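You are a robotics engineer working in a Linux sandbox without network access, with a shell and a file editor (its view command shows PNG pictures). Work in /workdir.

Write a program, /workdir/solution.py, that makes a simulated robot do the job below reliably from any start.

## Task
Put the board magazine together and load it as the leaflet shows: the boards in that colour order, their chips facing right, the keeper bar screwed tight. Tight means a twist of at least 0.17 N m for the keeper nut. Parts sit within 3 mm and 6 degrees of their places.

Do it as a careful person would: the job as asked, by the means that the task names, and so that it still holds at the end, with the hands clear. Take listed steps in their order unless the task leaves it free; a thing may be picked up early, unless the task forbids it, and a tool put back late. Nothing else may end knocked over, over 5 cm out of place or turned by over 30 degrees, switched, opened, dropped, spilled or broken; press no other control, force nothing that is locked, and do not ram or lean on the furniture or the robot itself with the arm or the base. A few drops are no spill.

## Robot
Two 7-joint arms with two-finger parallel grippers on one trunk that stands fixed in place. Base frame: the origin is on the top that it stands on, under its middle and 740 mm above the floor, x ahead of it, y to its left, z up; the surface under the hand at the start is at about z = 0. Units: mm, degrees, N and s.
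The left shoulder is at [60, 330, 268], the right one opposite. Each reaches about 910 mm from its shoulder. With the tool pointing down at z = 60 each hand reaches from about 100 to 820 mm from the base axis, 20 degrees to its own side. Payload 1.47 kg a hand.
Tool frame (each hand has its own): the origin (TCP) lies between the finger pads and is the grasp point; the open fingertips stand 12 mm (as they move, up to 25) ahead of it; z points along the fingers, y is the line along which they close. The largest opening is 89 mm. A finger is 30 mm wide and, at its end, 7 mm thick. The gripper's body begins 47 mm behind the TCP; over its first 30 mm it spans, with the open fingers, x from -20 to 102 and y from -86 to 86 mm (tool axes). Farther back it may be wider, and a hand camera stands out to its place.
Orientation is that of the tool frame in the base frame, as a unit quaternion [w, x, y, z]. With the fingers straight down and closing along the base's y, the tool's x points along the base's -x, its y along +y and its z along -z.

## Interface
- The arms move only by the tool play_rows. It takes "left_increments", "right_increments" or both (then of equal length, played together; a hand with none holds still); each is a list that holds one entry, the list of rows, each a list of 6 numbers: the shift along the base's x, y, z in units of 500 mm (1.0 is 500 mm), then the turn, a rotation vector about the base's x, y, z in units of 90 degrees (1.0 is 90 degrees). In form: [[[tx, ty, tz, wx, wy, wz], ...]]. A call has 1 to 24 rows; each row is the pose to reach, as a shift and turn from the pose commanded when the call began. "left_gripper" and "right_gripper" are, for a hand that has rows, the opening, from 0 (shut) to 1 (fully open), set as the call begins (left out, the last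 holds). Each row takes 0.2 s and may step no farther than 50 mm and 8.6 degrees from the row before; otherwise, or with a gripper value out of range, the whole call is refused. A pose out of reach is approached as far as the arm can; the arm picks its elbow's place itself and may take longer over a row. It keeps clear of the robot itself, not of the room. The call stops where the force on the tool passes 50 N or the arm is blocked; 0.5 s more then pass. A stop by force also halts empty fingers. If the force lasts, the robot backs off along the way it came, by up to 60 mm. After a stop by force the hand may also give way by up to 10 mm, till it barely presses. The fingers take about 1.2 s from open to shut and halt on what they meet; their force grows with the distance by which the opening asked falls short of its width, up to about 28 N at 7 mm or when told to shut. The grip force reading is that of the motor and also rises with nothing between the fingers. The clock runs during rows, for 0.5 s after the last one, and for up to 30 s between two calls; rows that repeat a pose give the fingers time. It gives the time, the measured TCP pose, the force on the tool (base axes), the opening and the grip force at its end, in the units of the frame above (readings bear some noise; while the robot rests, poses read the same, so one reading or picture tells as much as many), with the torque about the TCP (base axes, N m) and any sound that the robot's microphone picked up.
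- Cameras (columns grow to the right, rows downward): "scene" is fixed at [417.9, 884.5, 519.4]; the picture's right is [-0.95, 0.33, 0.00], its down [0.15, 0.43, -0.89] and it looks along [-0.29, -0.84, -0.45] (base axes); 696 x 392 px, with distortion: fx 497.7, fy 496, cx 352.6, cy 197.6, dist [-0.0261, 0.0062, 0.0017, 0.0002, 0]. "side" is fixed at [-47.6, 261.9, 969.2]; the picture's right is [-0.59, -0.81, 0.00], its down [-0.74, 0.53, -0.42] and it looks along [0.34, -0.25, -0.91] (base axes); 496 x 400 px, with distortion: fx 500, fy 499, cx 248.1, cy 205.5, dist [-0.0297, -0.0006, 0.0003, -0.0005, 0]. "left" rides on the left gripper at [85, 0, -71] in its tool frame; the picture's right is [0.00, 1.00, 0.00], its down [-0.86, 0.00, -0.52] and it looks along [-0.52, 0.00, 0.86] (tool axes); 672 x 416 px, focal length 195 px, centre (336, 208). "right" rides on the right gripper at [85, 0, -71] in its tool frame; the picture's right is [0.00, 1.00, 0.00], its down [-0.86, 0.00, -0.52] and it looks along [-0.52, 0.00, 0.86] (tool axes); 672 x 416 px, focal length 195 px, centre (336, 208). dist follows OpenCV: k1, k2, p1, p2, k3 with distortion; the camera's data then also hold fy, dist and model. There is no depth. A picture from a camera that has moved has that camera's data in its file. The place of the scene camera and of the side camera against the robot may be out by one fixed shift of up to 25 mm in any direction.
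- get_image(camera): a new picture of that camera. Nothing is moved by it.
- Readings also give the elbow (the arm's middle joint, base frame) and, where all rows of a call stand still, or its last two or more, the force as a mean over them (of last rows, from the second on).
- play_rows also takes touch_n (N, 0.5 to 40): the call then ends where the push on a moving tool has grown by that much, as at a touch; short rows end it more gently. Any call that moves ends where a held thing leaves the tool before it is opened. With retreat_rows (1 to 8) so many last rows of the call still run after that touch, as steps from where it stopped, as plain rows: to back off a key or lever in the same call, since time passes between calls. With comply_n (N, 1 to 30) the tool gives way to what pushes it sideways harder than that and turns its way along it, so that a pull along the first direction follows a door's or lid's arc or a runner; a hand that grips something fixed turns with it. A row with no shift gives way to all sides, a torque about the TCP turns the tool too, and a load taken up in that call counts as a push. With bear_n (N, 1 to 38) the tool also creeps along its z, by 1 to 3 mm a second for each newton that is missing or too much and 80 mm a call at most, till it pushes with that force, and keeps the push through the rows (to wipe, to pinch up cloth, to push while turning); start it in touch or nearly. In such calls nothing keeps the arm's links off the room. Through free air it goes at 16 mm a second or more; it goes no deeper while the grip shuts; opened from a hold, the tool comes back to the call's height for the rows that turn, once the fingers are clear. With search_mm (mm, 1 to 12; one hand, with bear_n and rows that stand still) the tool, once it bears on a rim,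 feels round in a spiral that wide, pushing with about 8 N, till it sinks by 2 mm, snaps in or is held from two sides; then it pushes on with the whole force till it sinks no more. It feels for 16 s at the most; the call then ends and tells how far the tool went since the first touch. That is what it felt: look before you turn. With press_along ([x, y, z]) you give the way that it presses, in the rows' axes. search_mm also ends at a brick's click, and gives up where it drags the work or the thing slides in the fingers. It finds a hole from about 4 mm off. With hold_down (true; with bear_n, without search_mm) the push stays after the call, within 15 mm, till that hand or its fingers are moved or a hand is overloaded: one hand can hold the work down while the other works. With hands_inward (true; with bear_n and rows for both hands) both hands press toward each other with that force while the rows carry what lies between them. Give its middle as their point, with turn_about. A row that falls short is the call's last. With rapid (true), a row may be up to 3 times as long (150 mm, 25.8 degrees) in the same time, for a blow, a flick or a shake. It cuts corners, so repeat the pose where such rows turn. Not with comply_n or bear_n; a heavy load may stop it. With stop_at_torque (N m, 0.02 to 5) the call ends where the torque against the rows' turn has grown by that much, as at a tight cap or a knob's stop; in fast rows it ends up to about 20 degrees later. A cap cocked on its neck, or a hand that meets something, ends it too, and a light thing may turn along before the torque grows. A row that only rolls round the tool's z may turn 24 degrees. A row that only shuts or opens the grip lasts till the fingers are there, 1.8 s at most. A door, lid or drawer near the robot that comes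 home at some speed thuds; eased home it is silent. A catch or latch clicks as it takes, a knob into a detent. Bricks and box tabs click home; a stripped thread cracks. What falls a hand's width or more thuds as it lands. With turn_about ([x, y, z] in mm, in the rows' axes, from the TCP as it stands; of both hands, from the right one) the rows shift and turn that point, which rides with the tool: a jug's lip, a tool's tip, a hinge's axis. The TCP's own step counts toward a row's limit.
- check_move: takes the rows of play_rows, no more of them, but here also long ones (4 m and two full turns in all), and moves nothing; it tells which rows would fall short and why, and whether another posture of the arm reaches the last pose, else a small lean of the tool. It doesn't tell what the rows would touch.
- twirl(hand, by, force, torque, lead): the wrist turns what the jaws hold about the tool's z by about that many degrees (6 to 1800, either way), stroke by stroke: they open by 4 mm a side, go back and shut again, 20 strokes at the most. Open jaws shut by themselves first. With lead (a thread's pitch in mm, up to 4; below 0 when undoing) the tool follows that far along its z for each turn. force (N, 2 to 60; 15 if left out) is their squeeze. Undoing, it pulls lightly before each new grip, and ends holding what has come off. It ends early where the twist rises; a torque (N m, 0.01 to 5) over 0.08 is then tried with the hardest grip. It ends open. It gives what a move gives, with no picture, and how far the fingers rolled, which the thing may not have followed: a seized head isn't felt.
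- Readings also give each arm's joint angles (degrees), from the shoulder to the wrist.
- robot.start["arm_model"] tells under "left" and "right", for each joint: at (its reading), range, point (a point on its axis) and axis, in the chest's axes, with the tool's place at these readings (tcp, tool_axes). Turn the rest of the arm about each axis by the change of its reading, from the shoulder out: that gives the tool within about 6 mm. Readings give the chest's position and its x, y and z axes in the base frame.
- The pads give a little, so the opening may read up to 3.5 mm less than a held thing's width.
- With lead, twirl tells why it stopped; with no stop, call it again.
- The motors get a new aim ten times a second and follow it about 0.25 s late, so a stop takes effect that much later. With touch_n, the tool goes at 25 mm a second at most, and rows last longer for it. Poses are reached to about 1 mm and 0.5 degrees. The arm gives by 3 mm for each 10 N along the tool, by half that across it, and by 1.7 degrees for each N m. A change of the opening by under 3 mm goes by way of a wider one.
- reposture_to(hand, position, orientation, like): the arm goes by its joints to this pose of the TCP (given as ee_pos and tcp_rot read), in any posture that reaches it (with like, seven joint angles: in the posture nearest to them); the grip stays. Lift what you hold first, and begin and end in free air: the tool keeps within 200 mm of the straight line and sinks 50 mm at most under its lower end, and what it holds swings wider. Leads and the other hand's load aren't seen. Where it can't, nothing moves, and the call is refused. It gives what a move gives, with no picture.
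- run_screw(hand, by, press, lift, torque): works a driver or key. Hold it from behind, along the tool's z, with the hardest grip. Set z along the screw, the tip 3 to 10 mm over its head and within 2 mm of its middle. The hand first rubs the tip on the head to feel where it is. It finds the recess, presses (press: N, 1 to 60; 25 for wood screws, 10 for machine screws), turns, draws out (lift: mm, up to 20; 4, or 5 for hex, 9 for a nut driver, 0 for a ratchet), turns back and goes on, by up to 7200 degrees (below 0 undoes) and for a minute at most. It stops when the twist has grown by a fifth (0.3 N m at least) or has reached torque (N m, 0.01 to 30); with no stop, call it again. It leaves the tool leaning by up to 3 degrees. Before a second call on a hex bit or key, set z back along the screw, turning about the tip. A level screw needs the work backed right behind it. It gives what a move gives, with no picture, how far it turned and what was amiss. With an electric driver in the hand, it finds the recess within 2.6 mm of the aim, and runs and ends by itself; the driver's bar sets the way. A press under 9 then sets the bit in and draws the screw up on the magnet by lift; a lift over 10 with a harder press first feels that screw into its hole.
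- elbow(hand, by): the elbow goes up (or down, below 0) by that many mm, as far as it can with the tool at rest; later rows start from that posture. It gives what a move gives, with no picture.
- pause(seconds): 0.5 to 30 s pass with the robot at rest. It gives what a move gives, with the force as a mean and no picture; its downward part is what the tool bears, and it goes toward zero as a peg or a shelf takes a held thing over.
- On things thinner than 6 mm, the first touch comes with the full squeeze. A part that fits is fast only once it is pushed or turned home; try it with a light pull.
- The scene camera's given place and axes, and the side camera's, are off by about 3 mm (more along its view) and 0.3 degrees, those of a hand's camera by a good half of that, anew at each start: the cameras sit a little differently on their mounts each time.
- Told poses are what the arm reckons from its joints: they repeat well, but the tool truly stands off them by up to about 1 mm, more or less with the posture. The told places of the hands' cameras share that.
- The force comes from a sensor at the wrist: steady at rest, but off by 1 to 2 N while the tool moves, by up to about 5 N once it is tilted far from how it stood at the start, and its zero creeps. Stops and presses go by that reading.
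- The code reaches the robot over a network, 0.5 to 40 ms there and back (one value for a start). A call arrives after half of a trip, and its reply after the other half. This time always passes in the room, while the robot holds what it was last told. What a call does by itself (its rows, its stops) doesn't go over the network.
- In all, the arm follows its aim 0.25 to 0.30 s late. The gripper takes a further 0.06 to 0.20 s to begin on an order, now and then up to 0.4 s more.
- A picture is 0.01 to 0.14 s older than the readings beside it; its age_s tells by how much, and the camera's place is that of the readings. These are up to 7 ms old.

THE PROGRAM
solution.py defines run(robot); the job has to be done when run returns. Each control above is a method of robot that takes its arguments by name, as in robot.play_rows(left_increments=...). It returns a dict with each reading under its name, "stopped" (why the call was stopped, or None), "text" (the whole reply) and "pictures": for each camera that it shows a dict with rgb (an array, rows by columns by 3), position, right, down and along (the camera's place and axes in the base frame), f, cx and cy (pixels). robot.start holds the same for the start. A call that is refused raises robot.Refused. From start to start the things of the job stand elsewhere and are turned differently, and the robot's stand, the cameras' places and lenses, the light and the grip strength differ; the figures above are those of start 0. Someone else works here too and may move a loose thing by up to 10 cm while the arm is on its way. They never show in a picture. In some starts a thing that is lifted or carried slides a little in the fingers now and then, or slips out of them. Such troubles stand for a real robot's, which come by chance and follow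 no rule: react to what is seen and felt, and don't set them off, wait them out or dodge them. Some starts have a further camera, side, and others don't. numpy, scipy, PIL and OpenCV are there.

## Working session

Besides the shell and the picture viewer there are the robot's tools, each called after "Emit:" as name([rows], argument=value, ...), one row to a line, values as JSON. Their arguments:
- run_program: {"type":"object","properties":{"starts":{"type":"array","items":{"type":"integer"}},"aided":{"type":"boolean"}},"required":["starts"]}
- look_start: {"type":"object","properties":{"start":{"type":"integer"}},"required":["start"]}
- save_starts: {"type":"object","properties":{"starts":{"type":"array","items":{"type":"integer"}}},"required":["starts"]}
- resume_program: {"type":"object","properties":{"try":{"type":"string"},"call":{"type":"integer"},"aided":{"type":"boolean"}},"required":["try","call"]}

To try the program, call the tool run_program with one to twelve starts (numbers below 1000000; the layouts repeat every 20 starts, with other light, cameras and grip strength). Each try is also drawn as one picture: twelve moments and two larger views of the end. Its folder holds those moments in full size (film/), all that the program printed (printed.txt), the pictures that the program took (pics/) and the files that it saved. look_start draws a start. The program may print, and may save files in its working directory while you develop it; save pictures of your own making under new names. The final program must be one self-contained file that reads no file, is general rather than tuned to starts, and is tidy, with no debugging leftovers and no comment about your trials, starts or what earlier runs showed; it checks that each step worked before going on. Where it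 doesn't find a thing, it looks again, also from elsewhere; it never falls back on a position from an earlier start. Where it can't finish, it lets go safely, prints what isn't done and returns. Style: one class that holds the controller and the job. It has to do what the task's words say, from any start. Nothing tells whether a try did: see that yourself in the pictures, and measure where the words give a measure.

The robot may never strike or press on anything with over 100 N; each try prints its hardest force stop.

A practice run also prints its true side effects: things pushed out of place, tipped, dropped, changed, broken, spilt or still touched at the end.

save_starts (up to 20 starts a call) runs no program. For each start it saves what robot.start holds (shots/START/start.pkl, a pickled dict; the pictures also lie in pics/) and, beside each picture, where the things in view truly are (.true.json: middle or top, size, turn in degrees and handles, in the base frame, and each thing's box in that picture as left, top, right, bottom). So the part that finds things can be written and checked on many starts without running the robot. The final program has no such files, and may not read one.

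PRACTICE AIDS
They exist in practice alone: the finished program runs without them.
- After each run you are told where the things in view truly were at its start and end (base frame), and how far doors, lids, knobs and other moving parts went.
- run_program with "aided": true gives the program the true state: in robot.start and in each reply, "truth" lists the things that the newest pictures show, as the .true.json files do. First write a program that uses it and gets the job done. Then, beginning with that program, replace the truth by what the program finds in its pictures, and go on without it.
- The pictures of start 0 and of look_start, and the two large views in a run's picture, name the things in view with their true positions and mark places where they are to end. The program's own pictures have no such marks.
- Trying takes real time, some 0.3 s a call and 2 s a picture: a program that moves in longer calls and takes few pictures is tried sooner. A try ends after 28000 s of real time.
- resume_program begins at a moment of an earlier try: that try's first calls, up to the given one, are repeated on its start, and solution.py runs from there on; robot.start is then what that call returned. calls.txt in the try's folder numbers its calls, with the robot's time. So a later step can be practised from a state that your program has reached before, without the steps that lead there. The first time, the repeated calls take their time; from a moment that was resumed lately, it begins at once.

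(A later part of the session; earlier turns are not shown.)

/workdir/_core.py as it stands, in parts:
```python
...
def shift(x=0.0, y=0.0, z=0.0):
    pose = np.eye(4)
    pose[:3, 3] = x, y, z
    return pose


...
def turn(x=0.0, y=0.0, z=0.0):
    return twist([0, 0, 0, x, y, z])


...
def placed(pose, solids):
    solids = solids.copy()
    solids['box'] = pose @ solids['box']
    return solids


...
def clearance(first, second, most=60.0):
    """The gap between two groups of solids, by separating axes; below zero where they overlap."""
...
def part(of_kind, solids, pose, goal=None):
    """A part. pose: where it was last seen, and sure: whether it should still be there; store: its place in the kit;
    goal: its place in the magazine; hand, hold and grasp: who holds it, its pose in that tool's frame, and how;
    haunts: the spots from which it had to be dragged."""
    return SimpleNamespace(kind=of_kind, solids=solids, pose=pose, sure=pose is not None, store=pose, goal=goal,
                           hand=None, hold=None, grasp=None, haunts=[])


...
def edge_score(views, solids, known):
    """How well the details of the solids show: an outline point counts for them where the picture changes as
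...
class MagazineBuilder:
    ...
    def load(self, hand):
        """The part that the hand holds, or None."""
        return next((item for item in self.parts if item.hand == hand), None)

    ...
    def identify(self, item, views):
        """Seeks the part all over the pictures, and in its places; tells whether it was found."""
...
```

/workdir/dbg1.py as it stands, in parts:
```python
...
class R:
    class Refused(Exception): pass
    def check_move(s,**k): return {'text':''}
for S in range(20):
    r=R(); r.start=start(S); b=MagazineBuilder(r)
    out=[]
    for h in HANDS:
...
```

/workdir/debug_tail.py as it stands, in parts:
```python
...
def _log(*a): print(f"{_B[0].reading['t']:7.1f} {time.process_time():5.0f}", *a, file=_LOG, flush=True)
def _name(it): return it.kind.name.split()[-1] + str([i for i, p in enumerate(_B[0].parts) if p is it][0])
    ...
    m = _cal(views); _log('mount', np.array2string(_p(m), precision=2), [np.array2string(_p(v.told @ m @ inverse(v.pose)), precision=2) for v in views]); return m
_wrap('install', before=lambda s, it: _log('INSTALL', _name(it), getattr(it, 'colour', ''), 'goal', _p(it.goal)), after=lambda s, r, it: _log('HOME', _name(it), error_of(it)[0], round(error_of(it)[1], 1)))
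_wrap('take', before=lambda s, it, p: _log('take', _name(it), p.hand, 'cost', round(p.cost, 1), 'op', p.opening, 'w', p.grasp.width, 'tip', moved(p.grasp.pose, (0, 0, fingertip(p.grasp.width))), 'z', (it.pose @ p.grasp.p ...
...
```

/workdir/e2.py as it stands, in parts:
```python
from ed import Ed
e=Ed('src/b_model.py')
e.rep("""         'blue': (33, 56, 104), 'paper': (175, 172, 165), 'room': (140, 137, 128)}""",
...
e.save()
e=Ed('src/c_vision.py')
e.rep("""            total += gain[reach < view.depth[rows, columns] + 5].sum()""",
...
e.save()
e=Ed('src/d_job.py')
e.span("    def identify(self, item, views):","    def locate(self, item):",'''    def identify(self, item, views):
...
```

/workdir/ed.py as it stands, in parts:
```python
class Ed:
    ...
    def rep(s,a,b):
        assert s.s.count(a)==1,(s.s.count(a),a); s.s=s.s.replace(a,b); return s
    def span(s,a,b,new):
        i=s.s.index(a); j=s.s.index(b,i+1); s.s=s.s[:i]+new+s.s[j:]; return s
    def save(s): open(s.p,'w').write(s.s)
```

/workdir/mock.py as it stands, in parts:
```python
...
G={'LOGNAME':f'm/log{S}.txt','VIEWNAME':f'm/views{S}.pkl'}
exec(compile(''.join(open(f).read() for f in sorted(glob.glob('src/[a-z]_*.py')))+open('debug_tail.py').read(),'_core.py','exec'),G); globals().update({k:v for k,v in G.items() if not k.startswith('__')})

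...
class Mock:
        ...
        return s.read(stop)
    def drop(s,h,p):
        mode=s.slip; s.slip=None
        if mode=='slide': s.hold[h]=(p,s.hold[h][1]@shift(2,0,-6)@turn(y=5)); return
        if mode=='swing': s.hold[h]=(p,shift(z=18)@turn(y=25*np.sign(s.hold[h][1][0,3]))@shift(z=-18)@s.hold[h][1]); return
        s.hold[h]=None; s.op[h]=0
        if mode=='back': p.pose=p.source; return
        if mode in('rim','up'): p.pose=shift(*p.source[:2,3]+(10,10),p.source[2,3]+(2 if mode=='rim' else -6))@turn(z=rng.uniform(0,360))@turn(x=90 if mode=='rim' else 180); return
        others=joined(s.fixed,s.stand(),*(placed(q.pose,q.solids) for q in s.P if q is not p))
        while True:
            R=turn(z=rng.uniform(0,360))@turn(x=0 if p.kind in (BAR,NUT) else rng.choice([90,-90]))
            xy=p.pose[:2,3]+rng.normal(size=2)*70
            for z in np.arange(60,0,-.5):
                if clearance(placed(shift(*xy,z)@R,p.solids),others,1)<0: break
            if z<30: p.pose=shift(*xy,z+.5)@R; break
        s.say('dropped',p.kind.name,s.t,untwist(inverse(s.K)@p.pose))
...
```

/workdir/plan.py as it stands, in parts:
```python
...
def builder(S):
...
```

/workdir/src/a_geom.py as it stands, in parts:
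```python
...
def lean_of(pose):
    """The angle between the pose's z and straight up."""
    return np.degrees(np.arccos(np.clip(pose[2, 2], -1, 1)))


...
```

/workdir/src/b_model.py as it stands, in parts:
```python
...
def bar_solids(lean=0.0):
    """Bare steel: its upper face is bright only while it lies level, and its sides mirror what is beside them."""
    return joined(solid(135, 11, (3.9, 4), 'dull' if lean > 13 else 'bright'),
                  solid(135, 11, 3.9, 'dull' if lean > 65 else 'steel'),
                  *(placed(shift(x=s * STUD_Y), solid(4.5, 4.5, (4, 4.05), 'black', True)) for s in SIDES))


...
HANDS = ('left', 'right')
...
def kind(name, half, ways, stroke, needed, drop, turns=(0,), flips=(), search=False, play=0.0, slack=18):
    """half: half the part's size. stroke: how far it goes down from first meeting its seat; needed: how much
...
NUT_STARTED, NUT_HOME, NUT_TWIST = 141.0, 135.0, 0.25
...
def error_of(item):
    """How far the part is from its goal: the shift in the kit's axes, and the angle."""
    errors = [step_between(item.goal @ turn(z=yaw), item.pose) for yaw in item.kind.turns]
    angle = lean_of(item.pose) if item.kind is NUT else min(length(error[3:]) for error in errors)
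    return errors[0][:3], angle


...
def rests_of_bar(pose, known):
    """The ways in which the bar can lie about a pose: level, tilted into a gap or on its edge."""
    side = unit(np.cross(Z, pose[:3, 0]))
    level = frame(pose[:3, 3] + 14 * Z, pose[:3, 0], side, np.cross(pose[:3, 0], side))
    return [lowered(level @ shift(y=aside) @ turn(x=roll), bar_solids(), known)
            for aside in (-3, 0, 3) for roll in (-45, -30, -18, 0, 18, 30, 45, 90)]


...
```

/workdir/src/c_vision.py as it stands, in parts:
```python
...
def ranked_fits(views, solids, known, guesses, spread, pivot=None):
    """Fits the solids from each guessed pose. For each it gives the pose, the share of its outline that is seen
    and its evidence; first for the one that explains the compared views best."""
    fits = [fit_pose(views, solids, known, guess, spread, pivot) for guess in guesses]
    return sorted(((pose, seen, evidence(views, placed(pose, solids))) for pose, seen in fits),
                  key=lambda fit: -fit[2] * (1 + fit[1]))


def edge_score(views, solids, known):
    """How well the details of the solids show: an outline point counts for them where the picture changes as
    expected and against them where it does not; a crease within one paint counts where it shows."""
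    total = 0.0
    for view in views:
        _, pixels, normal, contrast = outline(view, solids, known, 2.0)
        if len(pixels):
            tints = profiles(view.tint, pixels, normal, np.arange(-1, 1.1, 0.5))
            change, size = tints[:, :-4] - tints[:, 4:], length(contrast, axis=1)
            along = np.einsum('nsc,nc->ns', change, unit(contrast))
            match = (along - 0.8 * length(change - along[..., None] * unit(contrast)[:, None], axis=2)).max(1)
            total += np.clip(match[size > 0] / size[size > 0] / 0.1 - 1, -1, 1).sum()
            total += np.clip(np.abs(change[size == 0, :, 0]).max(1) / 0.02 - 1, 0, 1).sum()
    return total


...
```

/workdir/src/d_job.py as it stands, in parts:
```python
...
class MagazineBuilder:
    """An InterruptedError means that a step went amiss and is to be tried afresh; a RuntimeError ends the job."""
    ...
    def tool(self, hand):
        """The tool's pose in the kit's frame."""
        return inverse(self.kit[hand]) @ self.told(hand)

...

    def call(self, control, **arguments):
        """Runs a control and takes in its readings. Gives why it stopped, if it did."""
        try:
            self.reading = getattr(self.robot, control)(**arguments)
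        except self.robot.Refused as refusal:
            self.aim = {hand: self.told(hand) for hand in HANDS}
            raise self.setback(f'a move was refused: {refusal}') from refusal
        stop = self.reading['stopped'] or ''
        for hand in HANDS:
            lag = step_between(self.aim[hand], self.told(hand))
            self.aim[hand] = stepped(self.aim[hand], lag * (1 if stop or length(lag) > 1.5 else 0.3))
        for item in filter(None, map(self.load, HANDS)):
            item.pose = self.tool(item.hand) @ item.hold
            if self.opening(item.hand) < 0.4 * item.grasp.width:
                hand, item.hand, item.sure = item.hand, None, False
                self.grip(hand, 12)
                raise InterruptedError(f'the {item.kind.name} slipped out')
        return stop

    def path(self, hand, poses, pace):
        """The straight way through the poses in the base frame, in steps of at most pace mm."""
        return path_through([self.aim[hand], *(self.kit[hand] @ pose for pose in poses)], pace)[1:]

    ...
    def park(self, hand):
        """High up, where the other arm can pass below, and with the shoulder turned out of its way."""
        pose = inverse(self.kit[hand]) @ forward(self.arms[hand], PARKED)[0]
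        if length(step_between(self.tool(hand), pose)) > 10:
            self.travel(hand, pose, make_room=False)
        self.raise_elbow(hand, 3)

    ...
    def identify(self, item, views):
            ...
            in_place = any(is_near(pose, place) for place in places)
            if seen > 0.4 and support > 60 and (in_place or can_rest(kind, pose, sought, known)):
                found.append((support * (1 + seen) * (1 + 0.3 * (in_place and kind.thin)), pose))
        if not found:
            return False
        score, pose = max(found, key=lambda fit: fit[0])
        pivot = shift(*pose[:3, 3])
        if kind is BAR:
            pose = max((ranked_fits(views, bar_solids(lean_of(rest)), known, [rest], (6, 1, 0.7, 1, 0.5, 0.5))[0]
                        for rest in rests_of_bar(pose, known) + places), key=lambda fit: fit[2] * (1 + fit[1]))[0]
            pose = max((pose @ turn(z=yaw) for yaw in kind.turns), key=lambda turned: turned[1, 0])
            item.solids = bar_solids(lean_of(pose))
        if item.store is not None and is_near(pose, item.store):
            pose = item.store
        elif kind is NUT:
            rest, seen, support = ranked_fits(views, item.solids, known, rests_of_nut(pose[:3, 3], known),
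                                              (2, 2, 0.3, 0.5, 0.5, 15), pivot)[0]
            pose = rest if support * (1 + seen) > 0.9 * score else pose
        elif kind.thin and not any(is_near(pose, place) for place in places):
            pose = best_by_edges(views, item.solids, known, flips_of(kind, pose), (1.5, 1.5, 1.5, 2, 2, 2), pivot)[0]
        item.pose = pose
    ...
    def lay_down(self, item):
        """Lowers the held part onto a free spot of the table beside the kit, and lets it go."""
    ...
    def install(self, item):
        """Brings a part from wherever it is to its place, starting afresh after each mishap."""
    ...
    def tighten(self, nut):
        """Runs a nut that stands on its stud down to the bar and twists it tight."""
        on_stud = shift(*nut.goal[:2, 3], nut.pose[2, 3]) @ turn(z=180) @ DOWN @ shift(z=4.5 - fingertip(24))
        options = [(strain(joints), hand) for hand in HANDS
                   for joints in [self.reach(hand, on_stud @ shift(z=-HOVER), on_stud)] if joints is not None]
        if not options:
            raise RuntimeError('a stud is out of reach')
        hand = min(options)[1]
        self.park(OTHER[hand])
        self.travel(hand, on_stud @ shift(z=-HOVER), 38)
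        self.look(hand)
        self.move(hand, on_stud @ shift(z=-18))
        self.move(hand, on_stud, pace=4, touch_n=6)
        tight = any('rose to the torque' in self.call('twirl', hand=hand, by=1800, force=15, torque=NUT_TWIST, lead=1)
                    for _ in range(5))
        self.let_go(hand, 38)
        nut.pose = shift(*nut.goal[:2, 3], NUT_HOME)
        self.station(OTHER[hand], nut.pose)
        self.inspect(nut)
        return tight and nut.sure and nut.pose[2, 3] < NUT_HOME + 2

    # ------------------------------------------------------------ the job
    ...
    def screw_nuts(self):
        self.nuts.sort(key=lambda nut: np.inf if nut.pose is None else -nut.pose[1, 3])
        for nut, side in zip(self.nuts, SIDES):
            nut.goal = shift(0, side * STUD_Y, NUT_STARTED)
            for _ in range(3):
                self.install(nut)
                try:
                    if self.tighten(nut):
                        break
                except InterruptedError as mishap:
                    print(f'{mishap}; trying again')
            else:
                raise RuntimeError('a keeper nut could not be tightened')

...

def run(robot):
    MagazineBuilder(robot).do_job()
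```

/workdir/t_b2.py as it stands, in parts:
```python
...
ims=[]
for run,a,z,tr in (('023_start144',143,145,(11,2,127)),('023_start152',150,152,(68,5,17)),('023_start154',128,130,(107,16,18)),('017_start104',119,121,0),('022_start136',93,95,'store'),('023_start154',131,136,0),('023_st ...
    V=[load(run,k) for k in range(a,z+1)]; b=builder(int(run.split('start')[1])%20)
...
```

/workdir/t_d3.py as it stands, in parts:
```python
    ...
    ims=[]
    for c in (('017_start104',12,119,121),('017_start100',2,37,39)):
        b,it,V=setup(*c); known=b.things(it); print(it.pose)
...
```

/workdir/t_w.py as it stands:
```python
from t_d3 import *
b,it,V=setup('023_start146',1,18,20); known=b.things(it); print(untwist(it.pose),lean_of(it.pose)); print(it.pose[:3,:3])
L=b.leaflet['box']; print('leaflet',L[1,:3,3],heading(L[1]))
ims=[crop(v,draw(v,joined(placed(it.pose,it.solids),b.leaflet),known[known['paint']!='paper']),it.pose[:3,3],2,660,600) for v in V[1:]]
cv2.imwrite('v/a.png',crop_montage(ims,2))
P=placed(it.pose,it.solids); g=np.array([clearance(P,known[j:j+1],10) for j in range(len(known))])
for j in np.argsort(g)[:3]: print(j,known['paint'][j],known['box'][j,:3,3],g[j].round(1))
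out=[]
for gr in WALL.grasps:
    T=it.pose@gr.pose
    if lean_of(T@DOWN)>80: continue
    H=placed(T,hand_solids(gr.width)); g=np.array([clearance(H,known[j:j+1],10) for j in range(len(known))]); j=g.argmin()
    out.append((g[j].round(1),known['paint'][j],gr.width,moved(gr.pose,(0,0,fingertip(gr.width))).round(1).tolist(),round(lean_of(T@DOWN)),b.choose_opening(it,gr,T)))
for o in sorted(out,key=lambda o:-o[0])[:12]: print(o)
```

View /workdir/v/a.png

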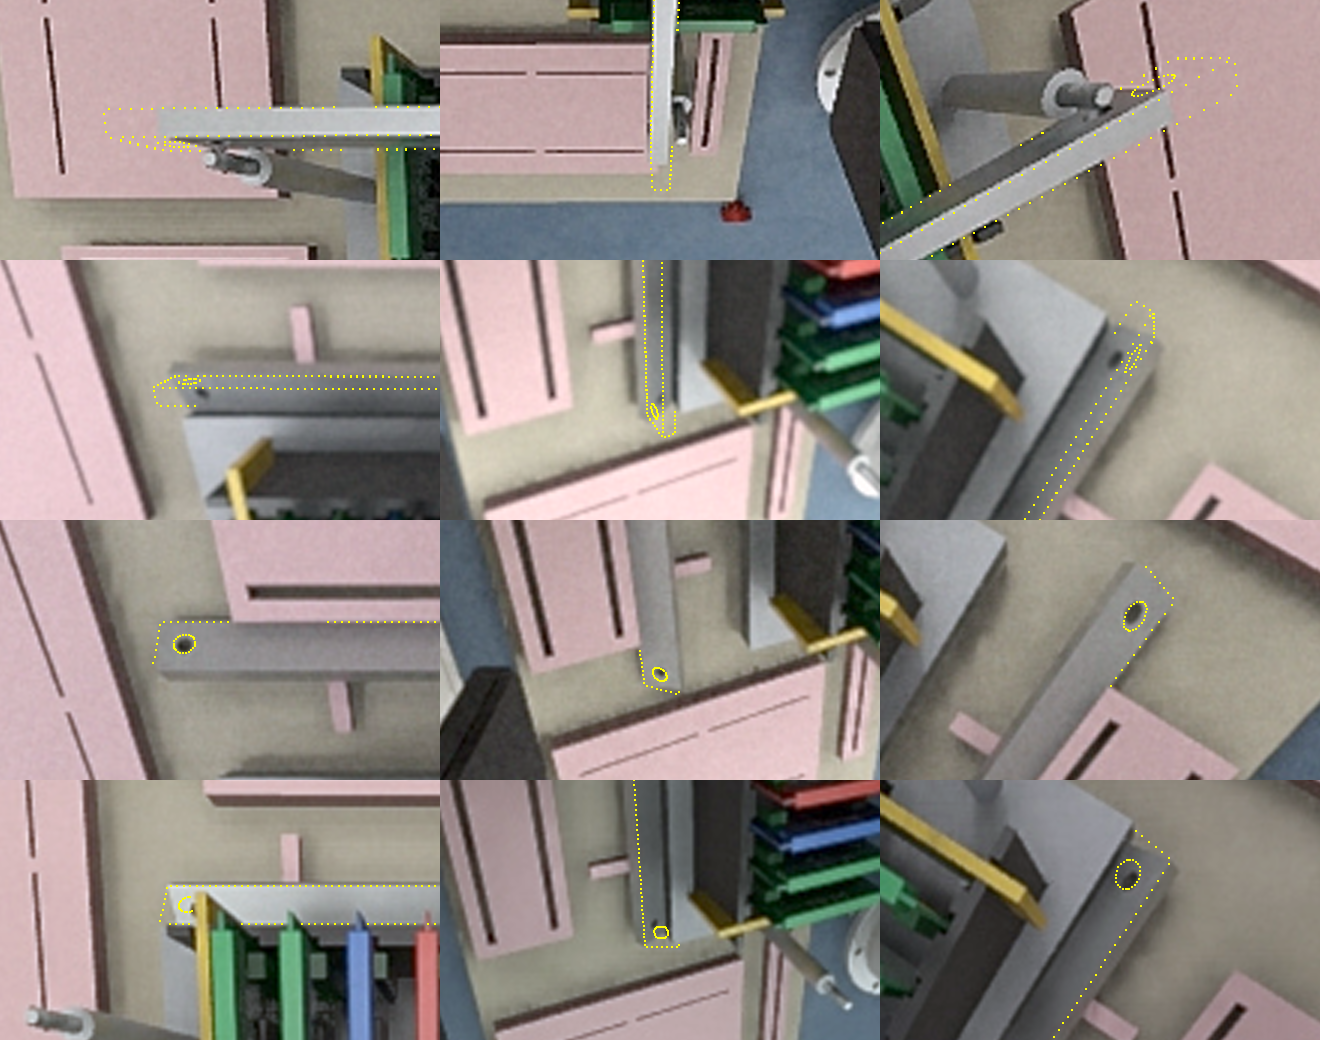

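```bash
cd /workdir; export OMP_NUM_THREADS=1 OPENBLAS_NUM_THREADS=1; cat > t_b4.py <<'E'
from t_d3 import *
import _core
rf=_core.ranked_fits; LOG=[]
def spy(views,solids,known,guesses,spread,pivot=None):
    R=rf(views,solids,known,guesses,spread,pivot); LOG.append((guesses,R,solids,known)); return R
_core.ranked_fits=spy
for run,a,z,tr in (('023_start144',143,145,(11,2,127)),('023_start152',150,152,(68,5,17)),('023_start154',128,130,(107,16,18)),('017_start104',119,121,0),('022_start136',93,95,'store')):
    V=[load(run,k) for k in range(a,z+1)]; b=builder(int(run.split('start')[1])%20)
    b.leaflet=V[-1].leaflet; b.parts=[part(p.kind,p.solids,p.pose) for p in V[-1].parts]; it=b.parts[12]; it.pose=None; it.store=shift(88,0,20)@turn(z=90); it.goal=shift(z=121)@turn(z=90)
    LOG.clear(); b.identify(it,V); print(run,tr)
    for p,s,e in LOG[0][1][:3]: print('  first',p[:3,3].round(1),p[:3,2].round(2),p[:3,0].round(2),round(s,2),round(e))
    for g,R,S,K in sorted(LOG[1:],key=lambda l:-l[1][0][2]*(1+l[1][0][1]))[:7]:
        p,s,e=R[0]; print('    ',g[0][:3,3].round(1),'->',p[:3,3].round(1),p[:3,2].round(2),round(s,2),round(e),round(e*(1+s)),'gap',round(clearance(placed(p,S),K),1),'edge',round(edge_score(V,placed(p,S),K)))
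E
python3 t_b4.py
```

```text
023_start144 (11, 2, 127)
  first [20.4 -5.7 87.4] [-1.   -0.09 -0.02] [ 0.09 -0.92 -0.38] 0.39 756
  first [ 11.4  17.2 124.9] [-1.   -0.03  0.01] [ 0.03 -1.   -0.09] 0.45 430
  first [ 13.5 -70.  128.1] [-0.97 -0.   -0.24] [ 0.01 -1.   -0.01] 0.55 287
     [  8.4  17.1 138. ] -> [ 10.2  14.1 129.4] [-1.   -0.01  0.02] 0.7 1232 2098 gap 0.2 edge 462
     [ 11.4  17.2 137.8] -> [ 10.2  14.7 129.3] [-1.   -0.01  0.02] 0.7 1198 2042 gap 0.4 edge 444
     [ 14.3  17.3 135.7] -> [  6.5  13.9 137.6] [ 0.73 -0.03  0.69] 0.41 504 713 gap -1.8 edge 44
     [  8.4  17.1 135.8] -> [  5.    7.3 139.8] [ 0.69 -0.02  0.72] 0.56 205 320 gap -3.5 edge 34
     [ 11.4  17.2 135.7] -> [  5.   21.2 140.3] [ 0.71 -0.02  0.7 ] 0.51 -430 -651 gap 2.0 edge 26
     [ 14.3  17.3 136.2] -> [ 11.8  10.5 144.1] [-1.   -0.01  0.02] 0.45 -2166 -3149 gap 2.4 edge -298
     [ 14.3  17.3 134.1] -> [  8.6  21.9 134.4] [ 0.51 -0.03  0.86] 0.23 -3001 -3676 gap 0.1 edge -139
023_start152 (68, 5, 17)
  first [63.2  6.  22.2] [0.22 0.03 0.98] [-0.01  1.   -0.03] 0.71 1924
  first [70.1  7.4 38. ] [0.99 0.   0.16] [-0.  1.  0.] 0.7 1683
  first [67.2  6.1 34.4] [0.92 0.   0.4 ] [-0.    1.   -0.01] 0.73 1561
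     [66.2  6.  22.8] -> [69.7  7.8 31.1] [1.   0.01 0.03] 0.68 2074 3477 gap 2.0 edge 130
     [63.2  6.  22.8] -> [69.3  6.8 29.7] [1.   0.01 0.05] 0.64 2096 3428 gap 1.8 edge 151
     [66.2  6.  27.7] -> [64.3  5.8 29.4] [0.7  0.02 0.71] 0.67 1960 3267 gap 0.4 edge -64
     [63.2  6.  30.7] -> [64.6  1.9 30.8] [0.7  0.02 0.71] 0.65 1871 3079 gap 1.6 edge -81
     [66.2  6.  30.6] -> [64.3  3.1 30.1] [0.5  0.02 0.86] 0.66 1718 2846 gap 0.1 edge -84
     [63.2  6.  32.4] -> [64.4  3.1 30.5] [0.5  0.01 0.86] 0.66 1681 2791 gap 0.6 edge -91
     [60.2  6.  36.2] -> [65.1 11.9 32.5] [0.7  0.01 0.71] 0.65 1565 2583 gap 4.3 edge -142
023_start154 (107, 16, 18)
  first [108.6  37.3  19.6] [-0.82  0.06  0.56] [ 0.   -0.99  0.11] 0.65 1918
  first [109.1  -2.3  21.1] [ 0.88 -0.01  0.47] [0.   1.   0.01] 0.7 1602
  first [109.3  16.5  18. ] [0.38 0.   0.92] [ 0.01  1.   -0.01] 0.6 761
     [106.1  -2.3  20. ] -> [107.2  16.2  18.7] [ 0.71 -0.01  0.7 ] 0.8 2789 5026 gap -0.8 edge 288
     [106.1  -2.3  27.4] -> [110.8  12.   31.3] [-0.7  -0.01  0.72] 0.67 2477 4133 gap 5.8 edge -120
     [106.1  -2.3  20.9] -> [106.4  16.4  19.3] [0.51 0.   0.86] 0.79 2231 3992 gap -0.1 edge 294
     [109.1  -2.3  27.8] -> [107.5  13.4  26.2] [0.71 0.   0.7 ] 0.71 2324 3973 gap 0.4 edge -18
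     [109.1  -2.3  25.3] -> [111.5  16.4  27.5] [-0.49 -0.    0.87] 0.71 2319 3956 gap 3.4 edge -52
     [106.1  -2.3  25.8] -> [111.6  16.1  28.1] [-0.49 -0.01  0.87] 0.71 2300 3942 gap 3.5 edge -54
     [112.1  -2.3  20.4] -> [110.    0.4  22.2] [-0.69 -0.01  0.72] 0.46 2113 3090 gap -1.0 edge -355
017_start104 0
  first [62.6  0.  23.5] [0.33 0.01 0.94] [ 0.    1.   -0.01] 0.73 2235
  first [68.1 18.9 17. ] [-0.95  0.    0.32] [ 0. -1.  0.] 0.39 2192
  first [ 64.3 -22.   22.4] [ 0.64 -0.   -0.77] [-0.  1. -0.] 0.82 1604
     [65.6  0.  27.7] -> [63.5 -0.1 27.2] [0.44 0.   0.9 ] 0.72 2446 4203 gap -1.4 edge 310
     [62.6  0.  19.8] -> [68.3  1.2 23.5] [ 1.   -0.01  0.  ] 0.59 2598 4144 gap 2.0 edge 322
     [65.6  0.  29.8] -> [63.6 -1.4 26.6] [0.32 0.01 0.95] 0.72 2381 4087 gap -3.7 edge 264
     [59.6  0.  37.5] -> [63.5 -1.3 27.9] [0.45 0.   0.89] 0.72 2376 4085 gap -1.0 edge 308
     [62.6  0.  30.8] -> [63.6 -1.3 26.6] [0.33 0.01 0.94] 0.71 2380 4072 gap -3.5 edge 263
     [65.6  0.  24.7] -> [64.4 -3.3 30.2] [0.68 0.   0.73] 0.63 2347 3827 gap 3.4 edge 192
     [65.6  0.  19.8] -> [67.7 -1.5 24.6] [ 1.    0.   -0.02] 0.55 2434 3784 gap 3.4 edge 287
022_start136 store
  first [86.3 -0.3 23.2] [-0.38 -0.    0.92] [ 0. -1. -0.] 0.89 4493
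  first [86.1 -0.3 23.8] [ 0.44 -0.    0.9 ] [-0.  1.  0.] 0.9 4453
  first [86.2 -0.6 20.9] [ 0.17 -0.    0.99] [-0.  1.  0.] 0.85 4249
     [88.  0. 20.] -> [86.3 -0.4 19.7] [ 0.03 -0.    1.  ] 0.9 5382 10238 gap -0.6 edge 1010
     [89.3 -0.3 20.1] -> [86.3 -0.4 19.7] [ 0.03 -0.    1.  ] 0.9 5382 10228 gap -0.6 edge 1009
     [86.3 -0.3 20.1] -> [86.3 -0.4 19.7] [ 0.03 -0.    1.  ] 0.9 5382 10221 gap -0.6 edge 1010
     [83.3 -0.3 19.8] -> [86.2 -0.4 19.7] [ 0.03 -0.    1.  ] 0.9 5384 10220 gap -0.7 edge 1010
     [83.3 -0.3 23.3] -> [86.  -0.1 21.6] [ 0.28 -0.    0.96] 0.88 4370 8195 gap -1.4 edge 129
     [86.3 -0.3 23.3] -> [86.1 -0.1 21.7] [ 0.28 -0.    0.96] 0.87 4360 8162 gap -1.4 edge 131
     [89.3 -0.3 23.3] -> [86.1 -0.1 21.8] [ 0.28 -0.    0.96] 0.87 4348 8140 gap -1.3 edge 133
```

```bash
cd /workdir; cat > e3.py <<'E'
from ed import Ed
e=Ed('src/b_model.py')
e.rep("for aside in (-3, 0, 3) for roll in (-45, -30, -18, 0, 18, 30, 45, 90)]","for aside in (-6, -3, 0, 3, 6) for roll in (-35, -18, 0, 18, 35, 90)]")
e.save()
e=Ed('src/d_job.py')
e.rep("""            pose = max((ranked_fits(views, bar_solids(lean_of(rest)), known, [rest], (6, 1, 0.7, 1, 0.5, 0.5))[0]
                        for rest in rests_of_bar(pose, known) + places), key=lambda fit: fit[2] * (1 + fit[1]))[0]
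            pose = max((pose @ turn(z=yaw) for yaw in kind.turns), key=lambda turned: turned[1, 0])
            item.solids = bar_solids(lean_of(pose))
""","""            pose = settled_bar(views, known, rests_of_bar(pose, known) + places)
            item.solids = bar_solids(lean_of(pose))
""")
e.save()
e=Ed('src/c_vision.py')
e.rep('''def edge_score(views, solids, known):
''','''def settled_bar(views, known, rests):
    """The bar's pose, from the ways in which it may rest. Its roll is hard to see, so a lower rest counts for more."""
    fits = [ranked_fits(views, bar_solids(lean_of(rest)), known, [rest], (6, 1, 0.7, 1, 0.5, 0.5))[0] for rest in rests]
    pose = max(fits, key=lambda fit: fit[2] * (1 + fit[1]) * 0.96 ** fit[0][2, 3])[0]
    return pose if pose[1, 0] > 0 else pose @ turn(z=180)


def edge_score(views, solids, known):
''')
e.save()
E
python3 e3.py; export OMP_NUM_THREADS=1 OPENBLAS_NUM_THREADS=1; python3 t_b2.py; python3 t_w.py | head -12
```

```text
023_start144 143 (11, 2, 127) (array([ 10.2,  14.1, 129.4]), array([-1.  , -0.01,  0.02]), 89, False) 13
   grasp ('right', 48, 8, 12.5, array([-0.02,  0.02, -1.  ]))
   drag ('left', 5, array([20.,  0.,  0.]), array([ 10.,  14., 165.]), array([ 0.,  0., -1.]), array([ 30.,  14., 120.])) 1
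023_start152 150 (68, 5, 17) (array([68.3,  6. , 18.7]), array([-0.58,  0.02,  0.82]), 35, False) 11
   grasp None
   drag ('left', 10, array([20.,  0.,  0.]), array([77.,  6., 54.]), array([-0.34,  0.  , -0.94]), array([88.,  6., 20.])) 1
023_start154 128 (107, 16, 18) (array([106.5,  16.3,  18.9]), array([ 0.57, -0.  ,  0.82]), 35, False) 12
   grasp None
   drag ('left', 12, array([-10.,  17.,   0.]), array([107.,  16.,  53.]), array([ 0.,  0., -1.]), array([97., 34., 20.])) 1
017_start104 119 0 (array([66.5, -0.2, 17.7]), array([-0.32,  0.01,  0.95]), 19, False) 12
   grasp None
   drag ('left', 11, array([20.,  0.,  0.]), array([75., -0., 51.]), array([-0.34,  0.  , -0.94]), array([87., -0., 20.])) 1
022_start136 93 store (array([88.,  0., 20.]), array([0., 0., 1.]), 0, True) 12
023_start154 131 0 False 7
023_start152 153 0 (array([69.1,  5.3, 17.7]), array([-0.57, -0.  ,  0.82]), 35, False) 20
023_start144 146 0 (array([ 11.4,   1. , 129.1]), array([-1.  , -0.  , -0.05]), 93, False) 21
[193.37   0.99  37.17 -47.83  48.54 -79.58] 62.0230019119311
[[ 0.01  0.47  0.88]
 [-1.    0.01 -0.  ]
 [-0.01 -0.88  0.47]]
leaflet [293.76 -47.81   2.  ] 0.8323390932988953
3 foam [146.   0.  14.] -2.9
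15 paper [274.75 -48.08 131.6 ] -0.2
0 beige [56.  0.  4.] 9.1
(np.float64(0.5), np.str_('paper'), 58, [44.0, -3.1, 7.0], 28, (np.float64(2.560921829729878), 76))
(np.float64(0.5), np.str_('paper'), 58, [44.0, -3.1, 7.0], 28, (np.float64(2.560921829729878), 76))
(np.float64(0.5), np.str_('paper'), 58, [66.0, -3.1, 7.0], 28, (np.float64(2.5406084534643103), 76))
(np.float64(0.5), np.str_('paper'), 58, [66.0, -3.1, 7.0], 28, (np.float64(2.5406084534643103), 76))
```

```bash
cd /workdir; cat > e4.py <<'E'
from ed import Ed
e=Ed('src/d_job.py')
e.rep('''    def call(self, control, **arguments):
''','''    def persist(self, step, *arguments):
        """Runs a step, and up to twice more if it goes amiss."""
        for last in (False, False, True):
            try:
                return step(*arguments)
            except InterruptedError as mishap:
                if last:
                    raise RuntimeError(mishap) from mishap
                print(f'{mishap}; trying again')

    def call(self, control, **arguments):
''')
e.rep('''        """Runs a nut that stands on its stud down to the bar and twists it tight."""
''','''        """Sets a nut on its stud, runs it down to the bar and twists it tight."""
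        self.install(nut)
''')
e.rep("""        return tight and nut.sure and nut.pose[2, 3] < NUT_HOME + 2
""","""        if not (tight and nut.sure and nut.pose[2, 3] < NUT_HOME + 2):
            raise InterruptedError('a keeper nut is not tight on the bar')
""")
e.span("""            for _ in range(3):
                self.install(nut)
""","def run(robot):",'''            self.persist(self.tighten, nut)

    def withdraw(self, hand):
        """Lays down what the hand still holds, and parks it."""
        if self.load(hand):
            self.lay_down(self.load(hand))
        self.park(hand)

    def do_job(self):
        steps = [('taking stock', self.take_stock), ('the walls', self.build_walls),
                 ('the end plates', self.fit_plates), ('the boards', self.load_boards),
                 ('the keeper bar', self.lay_bar), ('the keeper nuts', self.screw_nuts)]
        try:
            while steps:
                self.persist(steps[0][1])
                steps.pop(0)
            print('the magazine is built, loaded and screwed tight')
        except RuntimeError as trouble:
            print(f'stopped, as {trouble}. Not done:', ', '.join(name for name, _ in steps))
        for hand in sorted(HANDS, key=lambda hand: self.load(hand) is None):
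            try:
                self.persist(self.withdraw, hand)
            except RuntimeError as trouble:
                print(f'the {hand} hand is not parked, as {trouble}')


''')
e.save()
e=Ed('debug_tail.py')
e.rep("after=lambda s, r, it: _log('HOME', _name(it), error_of(it)[0], round(error_of(it)[1], 1)))","after=lambda s, r, it: it.pose is None or _log('HOME', _name(it), error_of(it)[0], round(error_of(it)[1], 1)))")
e.s+='''_ALLOWS = MagazineBuilder.allows
def _allows(self, hand, *poses):
    robot, said = self.robot, []
    class Spy:
        Refused = robot.Refused
        def check_move(_, **k):
            try: r = robot.check_move(**k)
            except robot.Refused as e: said.append('REFUSED ' + str(e)); raise
            said.append(r['text']); return r
    self.robot = Spy()
    try: ok = _ALLOWS(self, hand, *poses)
    finally: self.robot = robot
    if not ok or 'every row is in reach' not in said[0]: _log('  veto' if not ok else '  oddcheck', hand, self.tool(hand)[:3, 3], '->', poses[-1][:3, 3], len(self.path(hand, poses, 45)), said[0][:330].replace('\\n', ' '))
    return ok
MagazineBuilder.allows = _allows
'''
e.save()
e=Ed('mock.py')
e.rep("    def drop(s,h,p):","""    def check_move(s,**k):
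        rows=list(k.values())[0][0]; assert 1<=len(rows)<=24
        return {'text':'left hand would fall short: row 3' if rng.random()<float(os.environ.get('VETO',.1)) else 'every row is in reach'}
    def drop(s,h,p):""")
e.save()
E
python3 e4.py; awk 'length>120{print FILENAME": "FNR}' src/*.py; rm -f m/out_*; time ./mockall.sh 5 '16 3:flat 13:back' '2 2:flat 5:flat' '9 14:flat'; tail -n 12 m/out_*
```

```text
Still running in the background as job /tmp/bash_jobs.1000/8c75808fdf70 (pid 11530).
```

```bash
cd /workdir; cat /tmp/bash_jobs.1000/8c75808fdf70/rc 2>/dev/null; echo ---; tail -50 /tmp/bash_jobs.1000/8c75808fdf70/stdout; echo ---; tail -20 /tmp/bash_jobs.1000/8c75808fdf70/stderr; ps aux | grep -E "python|mock" | head; ls -la m/ | head -40; cat mockall.sh; cat build.sh
```

```text
---
---
agent    11536  0.0  0.1   5260  4188 ?        S    07:00   0:00 /bin/bash ./mockall.sh 5 16 3:flat 13:back 2 2:flat 5:flat 9 14:flat
agent    11538  0.0  0.0   3660  2376 ?        S    07:00   0:00 xargs -P2 -I{} sh -c python3 mock.py {} 2>&1 | grep -v -E "leaflet shows|hand (left|right) wall1[01] -[123]" | grep -v -E "hand (left|right) fixed -1" | uniq -c | sed -E "s/ +/ /g" | cut -c1-200 > "m/out_$(echo {} | tr " :" "__").txt"
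agent    11573  0.0  0.1   5260  4192 ?        S    07:02   0:00 sh -c python3 mock.py 9 14:flat 2>&1 | grep -v -E "leaflet shows|hand (left|right) wall1[01] -[123]" | grep -v -E "hand (left|right) fixed -1" | uniq -c | sed -E "s/ +/ /g" | cut -c1-200 > "m/out_$(echo 9 14:flat | tr " :" "__").txt"
agent    11607  0.0  0.0   4320  2628 ?        S    07:10   0:00 grep -E python|mock
total 358956
drwxr-xr-x  2 agent agent     4096 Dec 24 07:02 .
drwxr-xr-x 13 agent agent     4096 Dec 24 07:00 ..
-rw-r--r--  1 agent agent    60479 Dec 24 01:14 flips.pkl
-rw-r--r--  1 agent agent    55408 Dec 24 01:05 log0.txt
-rw-r--r--  1 agent agent    52622 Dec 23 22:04 log1.txt
-rw-r--r--  1 agent agent    60288 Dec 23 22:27 log10.txt
-rw-r--r--  1 agent agent    51244 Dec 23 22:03 log11.txt
-rw-r--r--  1 agent agent    11603 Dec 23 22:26 log12.txt
-rw-r--r--  1 agent agent    59037 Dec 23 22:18 log13.txt
-rw-r--r--  1 agent agent    50742 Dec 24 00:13 log14.txt
-rw-r--r--  1 agent agent    62636 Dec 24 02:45 log15.txt
-rw-r--r--  1 agent agent    66412 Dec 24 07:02 log16.txt
-rw-r--r--  1 agent agent    62366 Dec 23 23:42 log17.txt
-rw-r--r--  1 agent agent    51397 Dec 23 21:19 log18.txt
-rw-r--r--  1 agent agent    50204 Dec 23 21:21 log19.txt
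-rw-r--r--  1 agent agent    69339 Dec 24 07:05 log2.txt
-rw-r--r--  1 agent agent    52258 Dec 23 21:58 log3.txt
-rw-r--r--  1 agent agent    51391 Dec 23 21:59 log4.txt
-rw-r--r--  1 agent agent    58570 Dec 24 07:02 log5.txt
-rw-r--r--  1 agent agent    52675 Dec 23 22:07 log6.txt
-rw-r--r--  1 agent agent    58946 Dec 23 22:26 log7.txt
-rw-r--r--  1 agent agent    11453 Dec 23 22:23 log8.txt
-rw-r--r--  1 agent agent    68377 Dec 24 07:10 log9.txt
-rw-r--r--  1 agent agent      252 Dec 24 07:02 out_16_3_flat_13_back.txt
-rw-r--r--  1 agent agent      376 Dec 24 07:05 out_2_2_flat_5_flat.txt
-rw-r--r--  1 agent agent      138 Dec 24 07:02 out_5.txt
-rw-r--r--  1 agent agent        0 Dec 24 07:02 out_9_14_flat.txt
-rw-r--r--  1 agent agent 18996216 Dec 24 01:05 views0.pkl
-rw-r--r--  1 agent agent 18987037 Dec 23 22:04 views1.pkl
-rw-r--r--  1 agent agent 21495732 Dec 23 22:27 views10.pkl
-rw-r--r--  1 agent agent 19200726 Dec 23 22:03 views11.pkl
-rw-r--r--  1 agent agent  3798222 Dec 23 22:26 views12.pkl
-rw-r--r--  1 agent agent 21009136 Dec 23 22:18 views13.pkl
-rw-r--r--  1 agent agent 18014792 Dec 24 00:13 views14.pkl
-rw-r--r--  1 agent agent 20315403 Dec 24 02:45 views15.pkl
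-rw-r--r--  1 agent agent 21173521 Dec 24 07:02 views16.pkl
-rw-r--r--  1 agent agent 22067491 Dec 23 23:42 views17.pkl
-rw-r--r--  1 agent agent 19810812 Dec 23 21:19 views18.pkl
-rw-r--r--  1 agent agent 19176057 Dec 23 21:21 views19.pkl
#!/bin/bash
# mockall.sh "args1" "args2" ...
cd /workdir; export OMP_NUM_THREADS=1 OPENBLAS_NUM_THREADS=1
printf '%s\n' "$@" | xargs -P2 -I{} sh -c 'python3 mock.py {} 2>&1 | grep -v -E "leaflet shows|hand (left|right) wall1[01] -[123]" | grep -v -E "hand (left|right) fixed -1" | uniq -c | sed -E "s/ +/ /g" | cut -c1-200 > "m/out_$(echo {} | tr " :" "__").txt"'
#!/bin/bash
cd /workdir
if [ "$1" = final ]; then cat src/[a-z]_*.py > solution.py; else cat src/[a-z]_*.py $2 debug_tail.py > solution.py; fi
python3 -c "import ast;ast.parse(open('solution.py').read())"; wc -l solution.py
```

```bash
cd /workdir; wc -l src/*
```

```text
   187 src/a_geom.py
   360 src/b_model.py
   386 src/c_vision.py
   950 src/d_job.py
  1883 total
```

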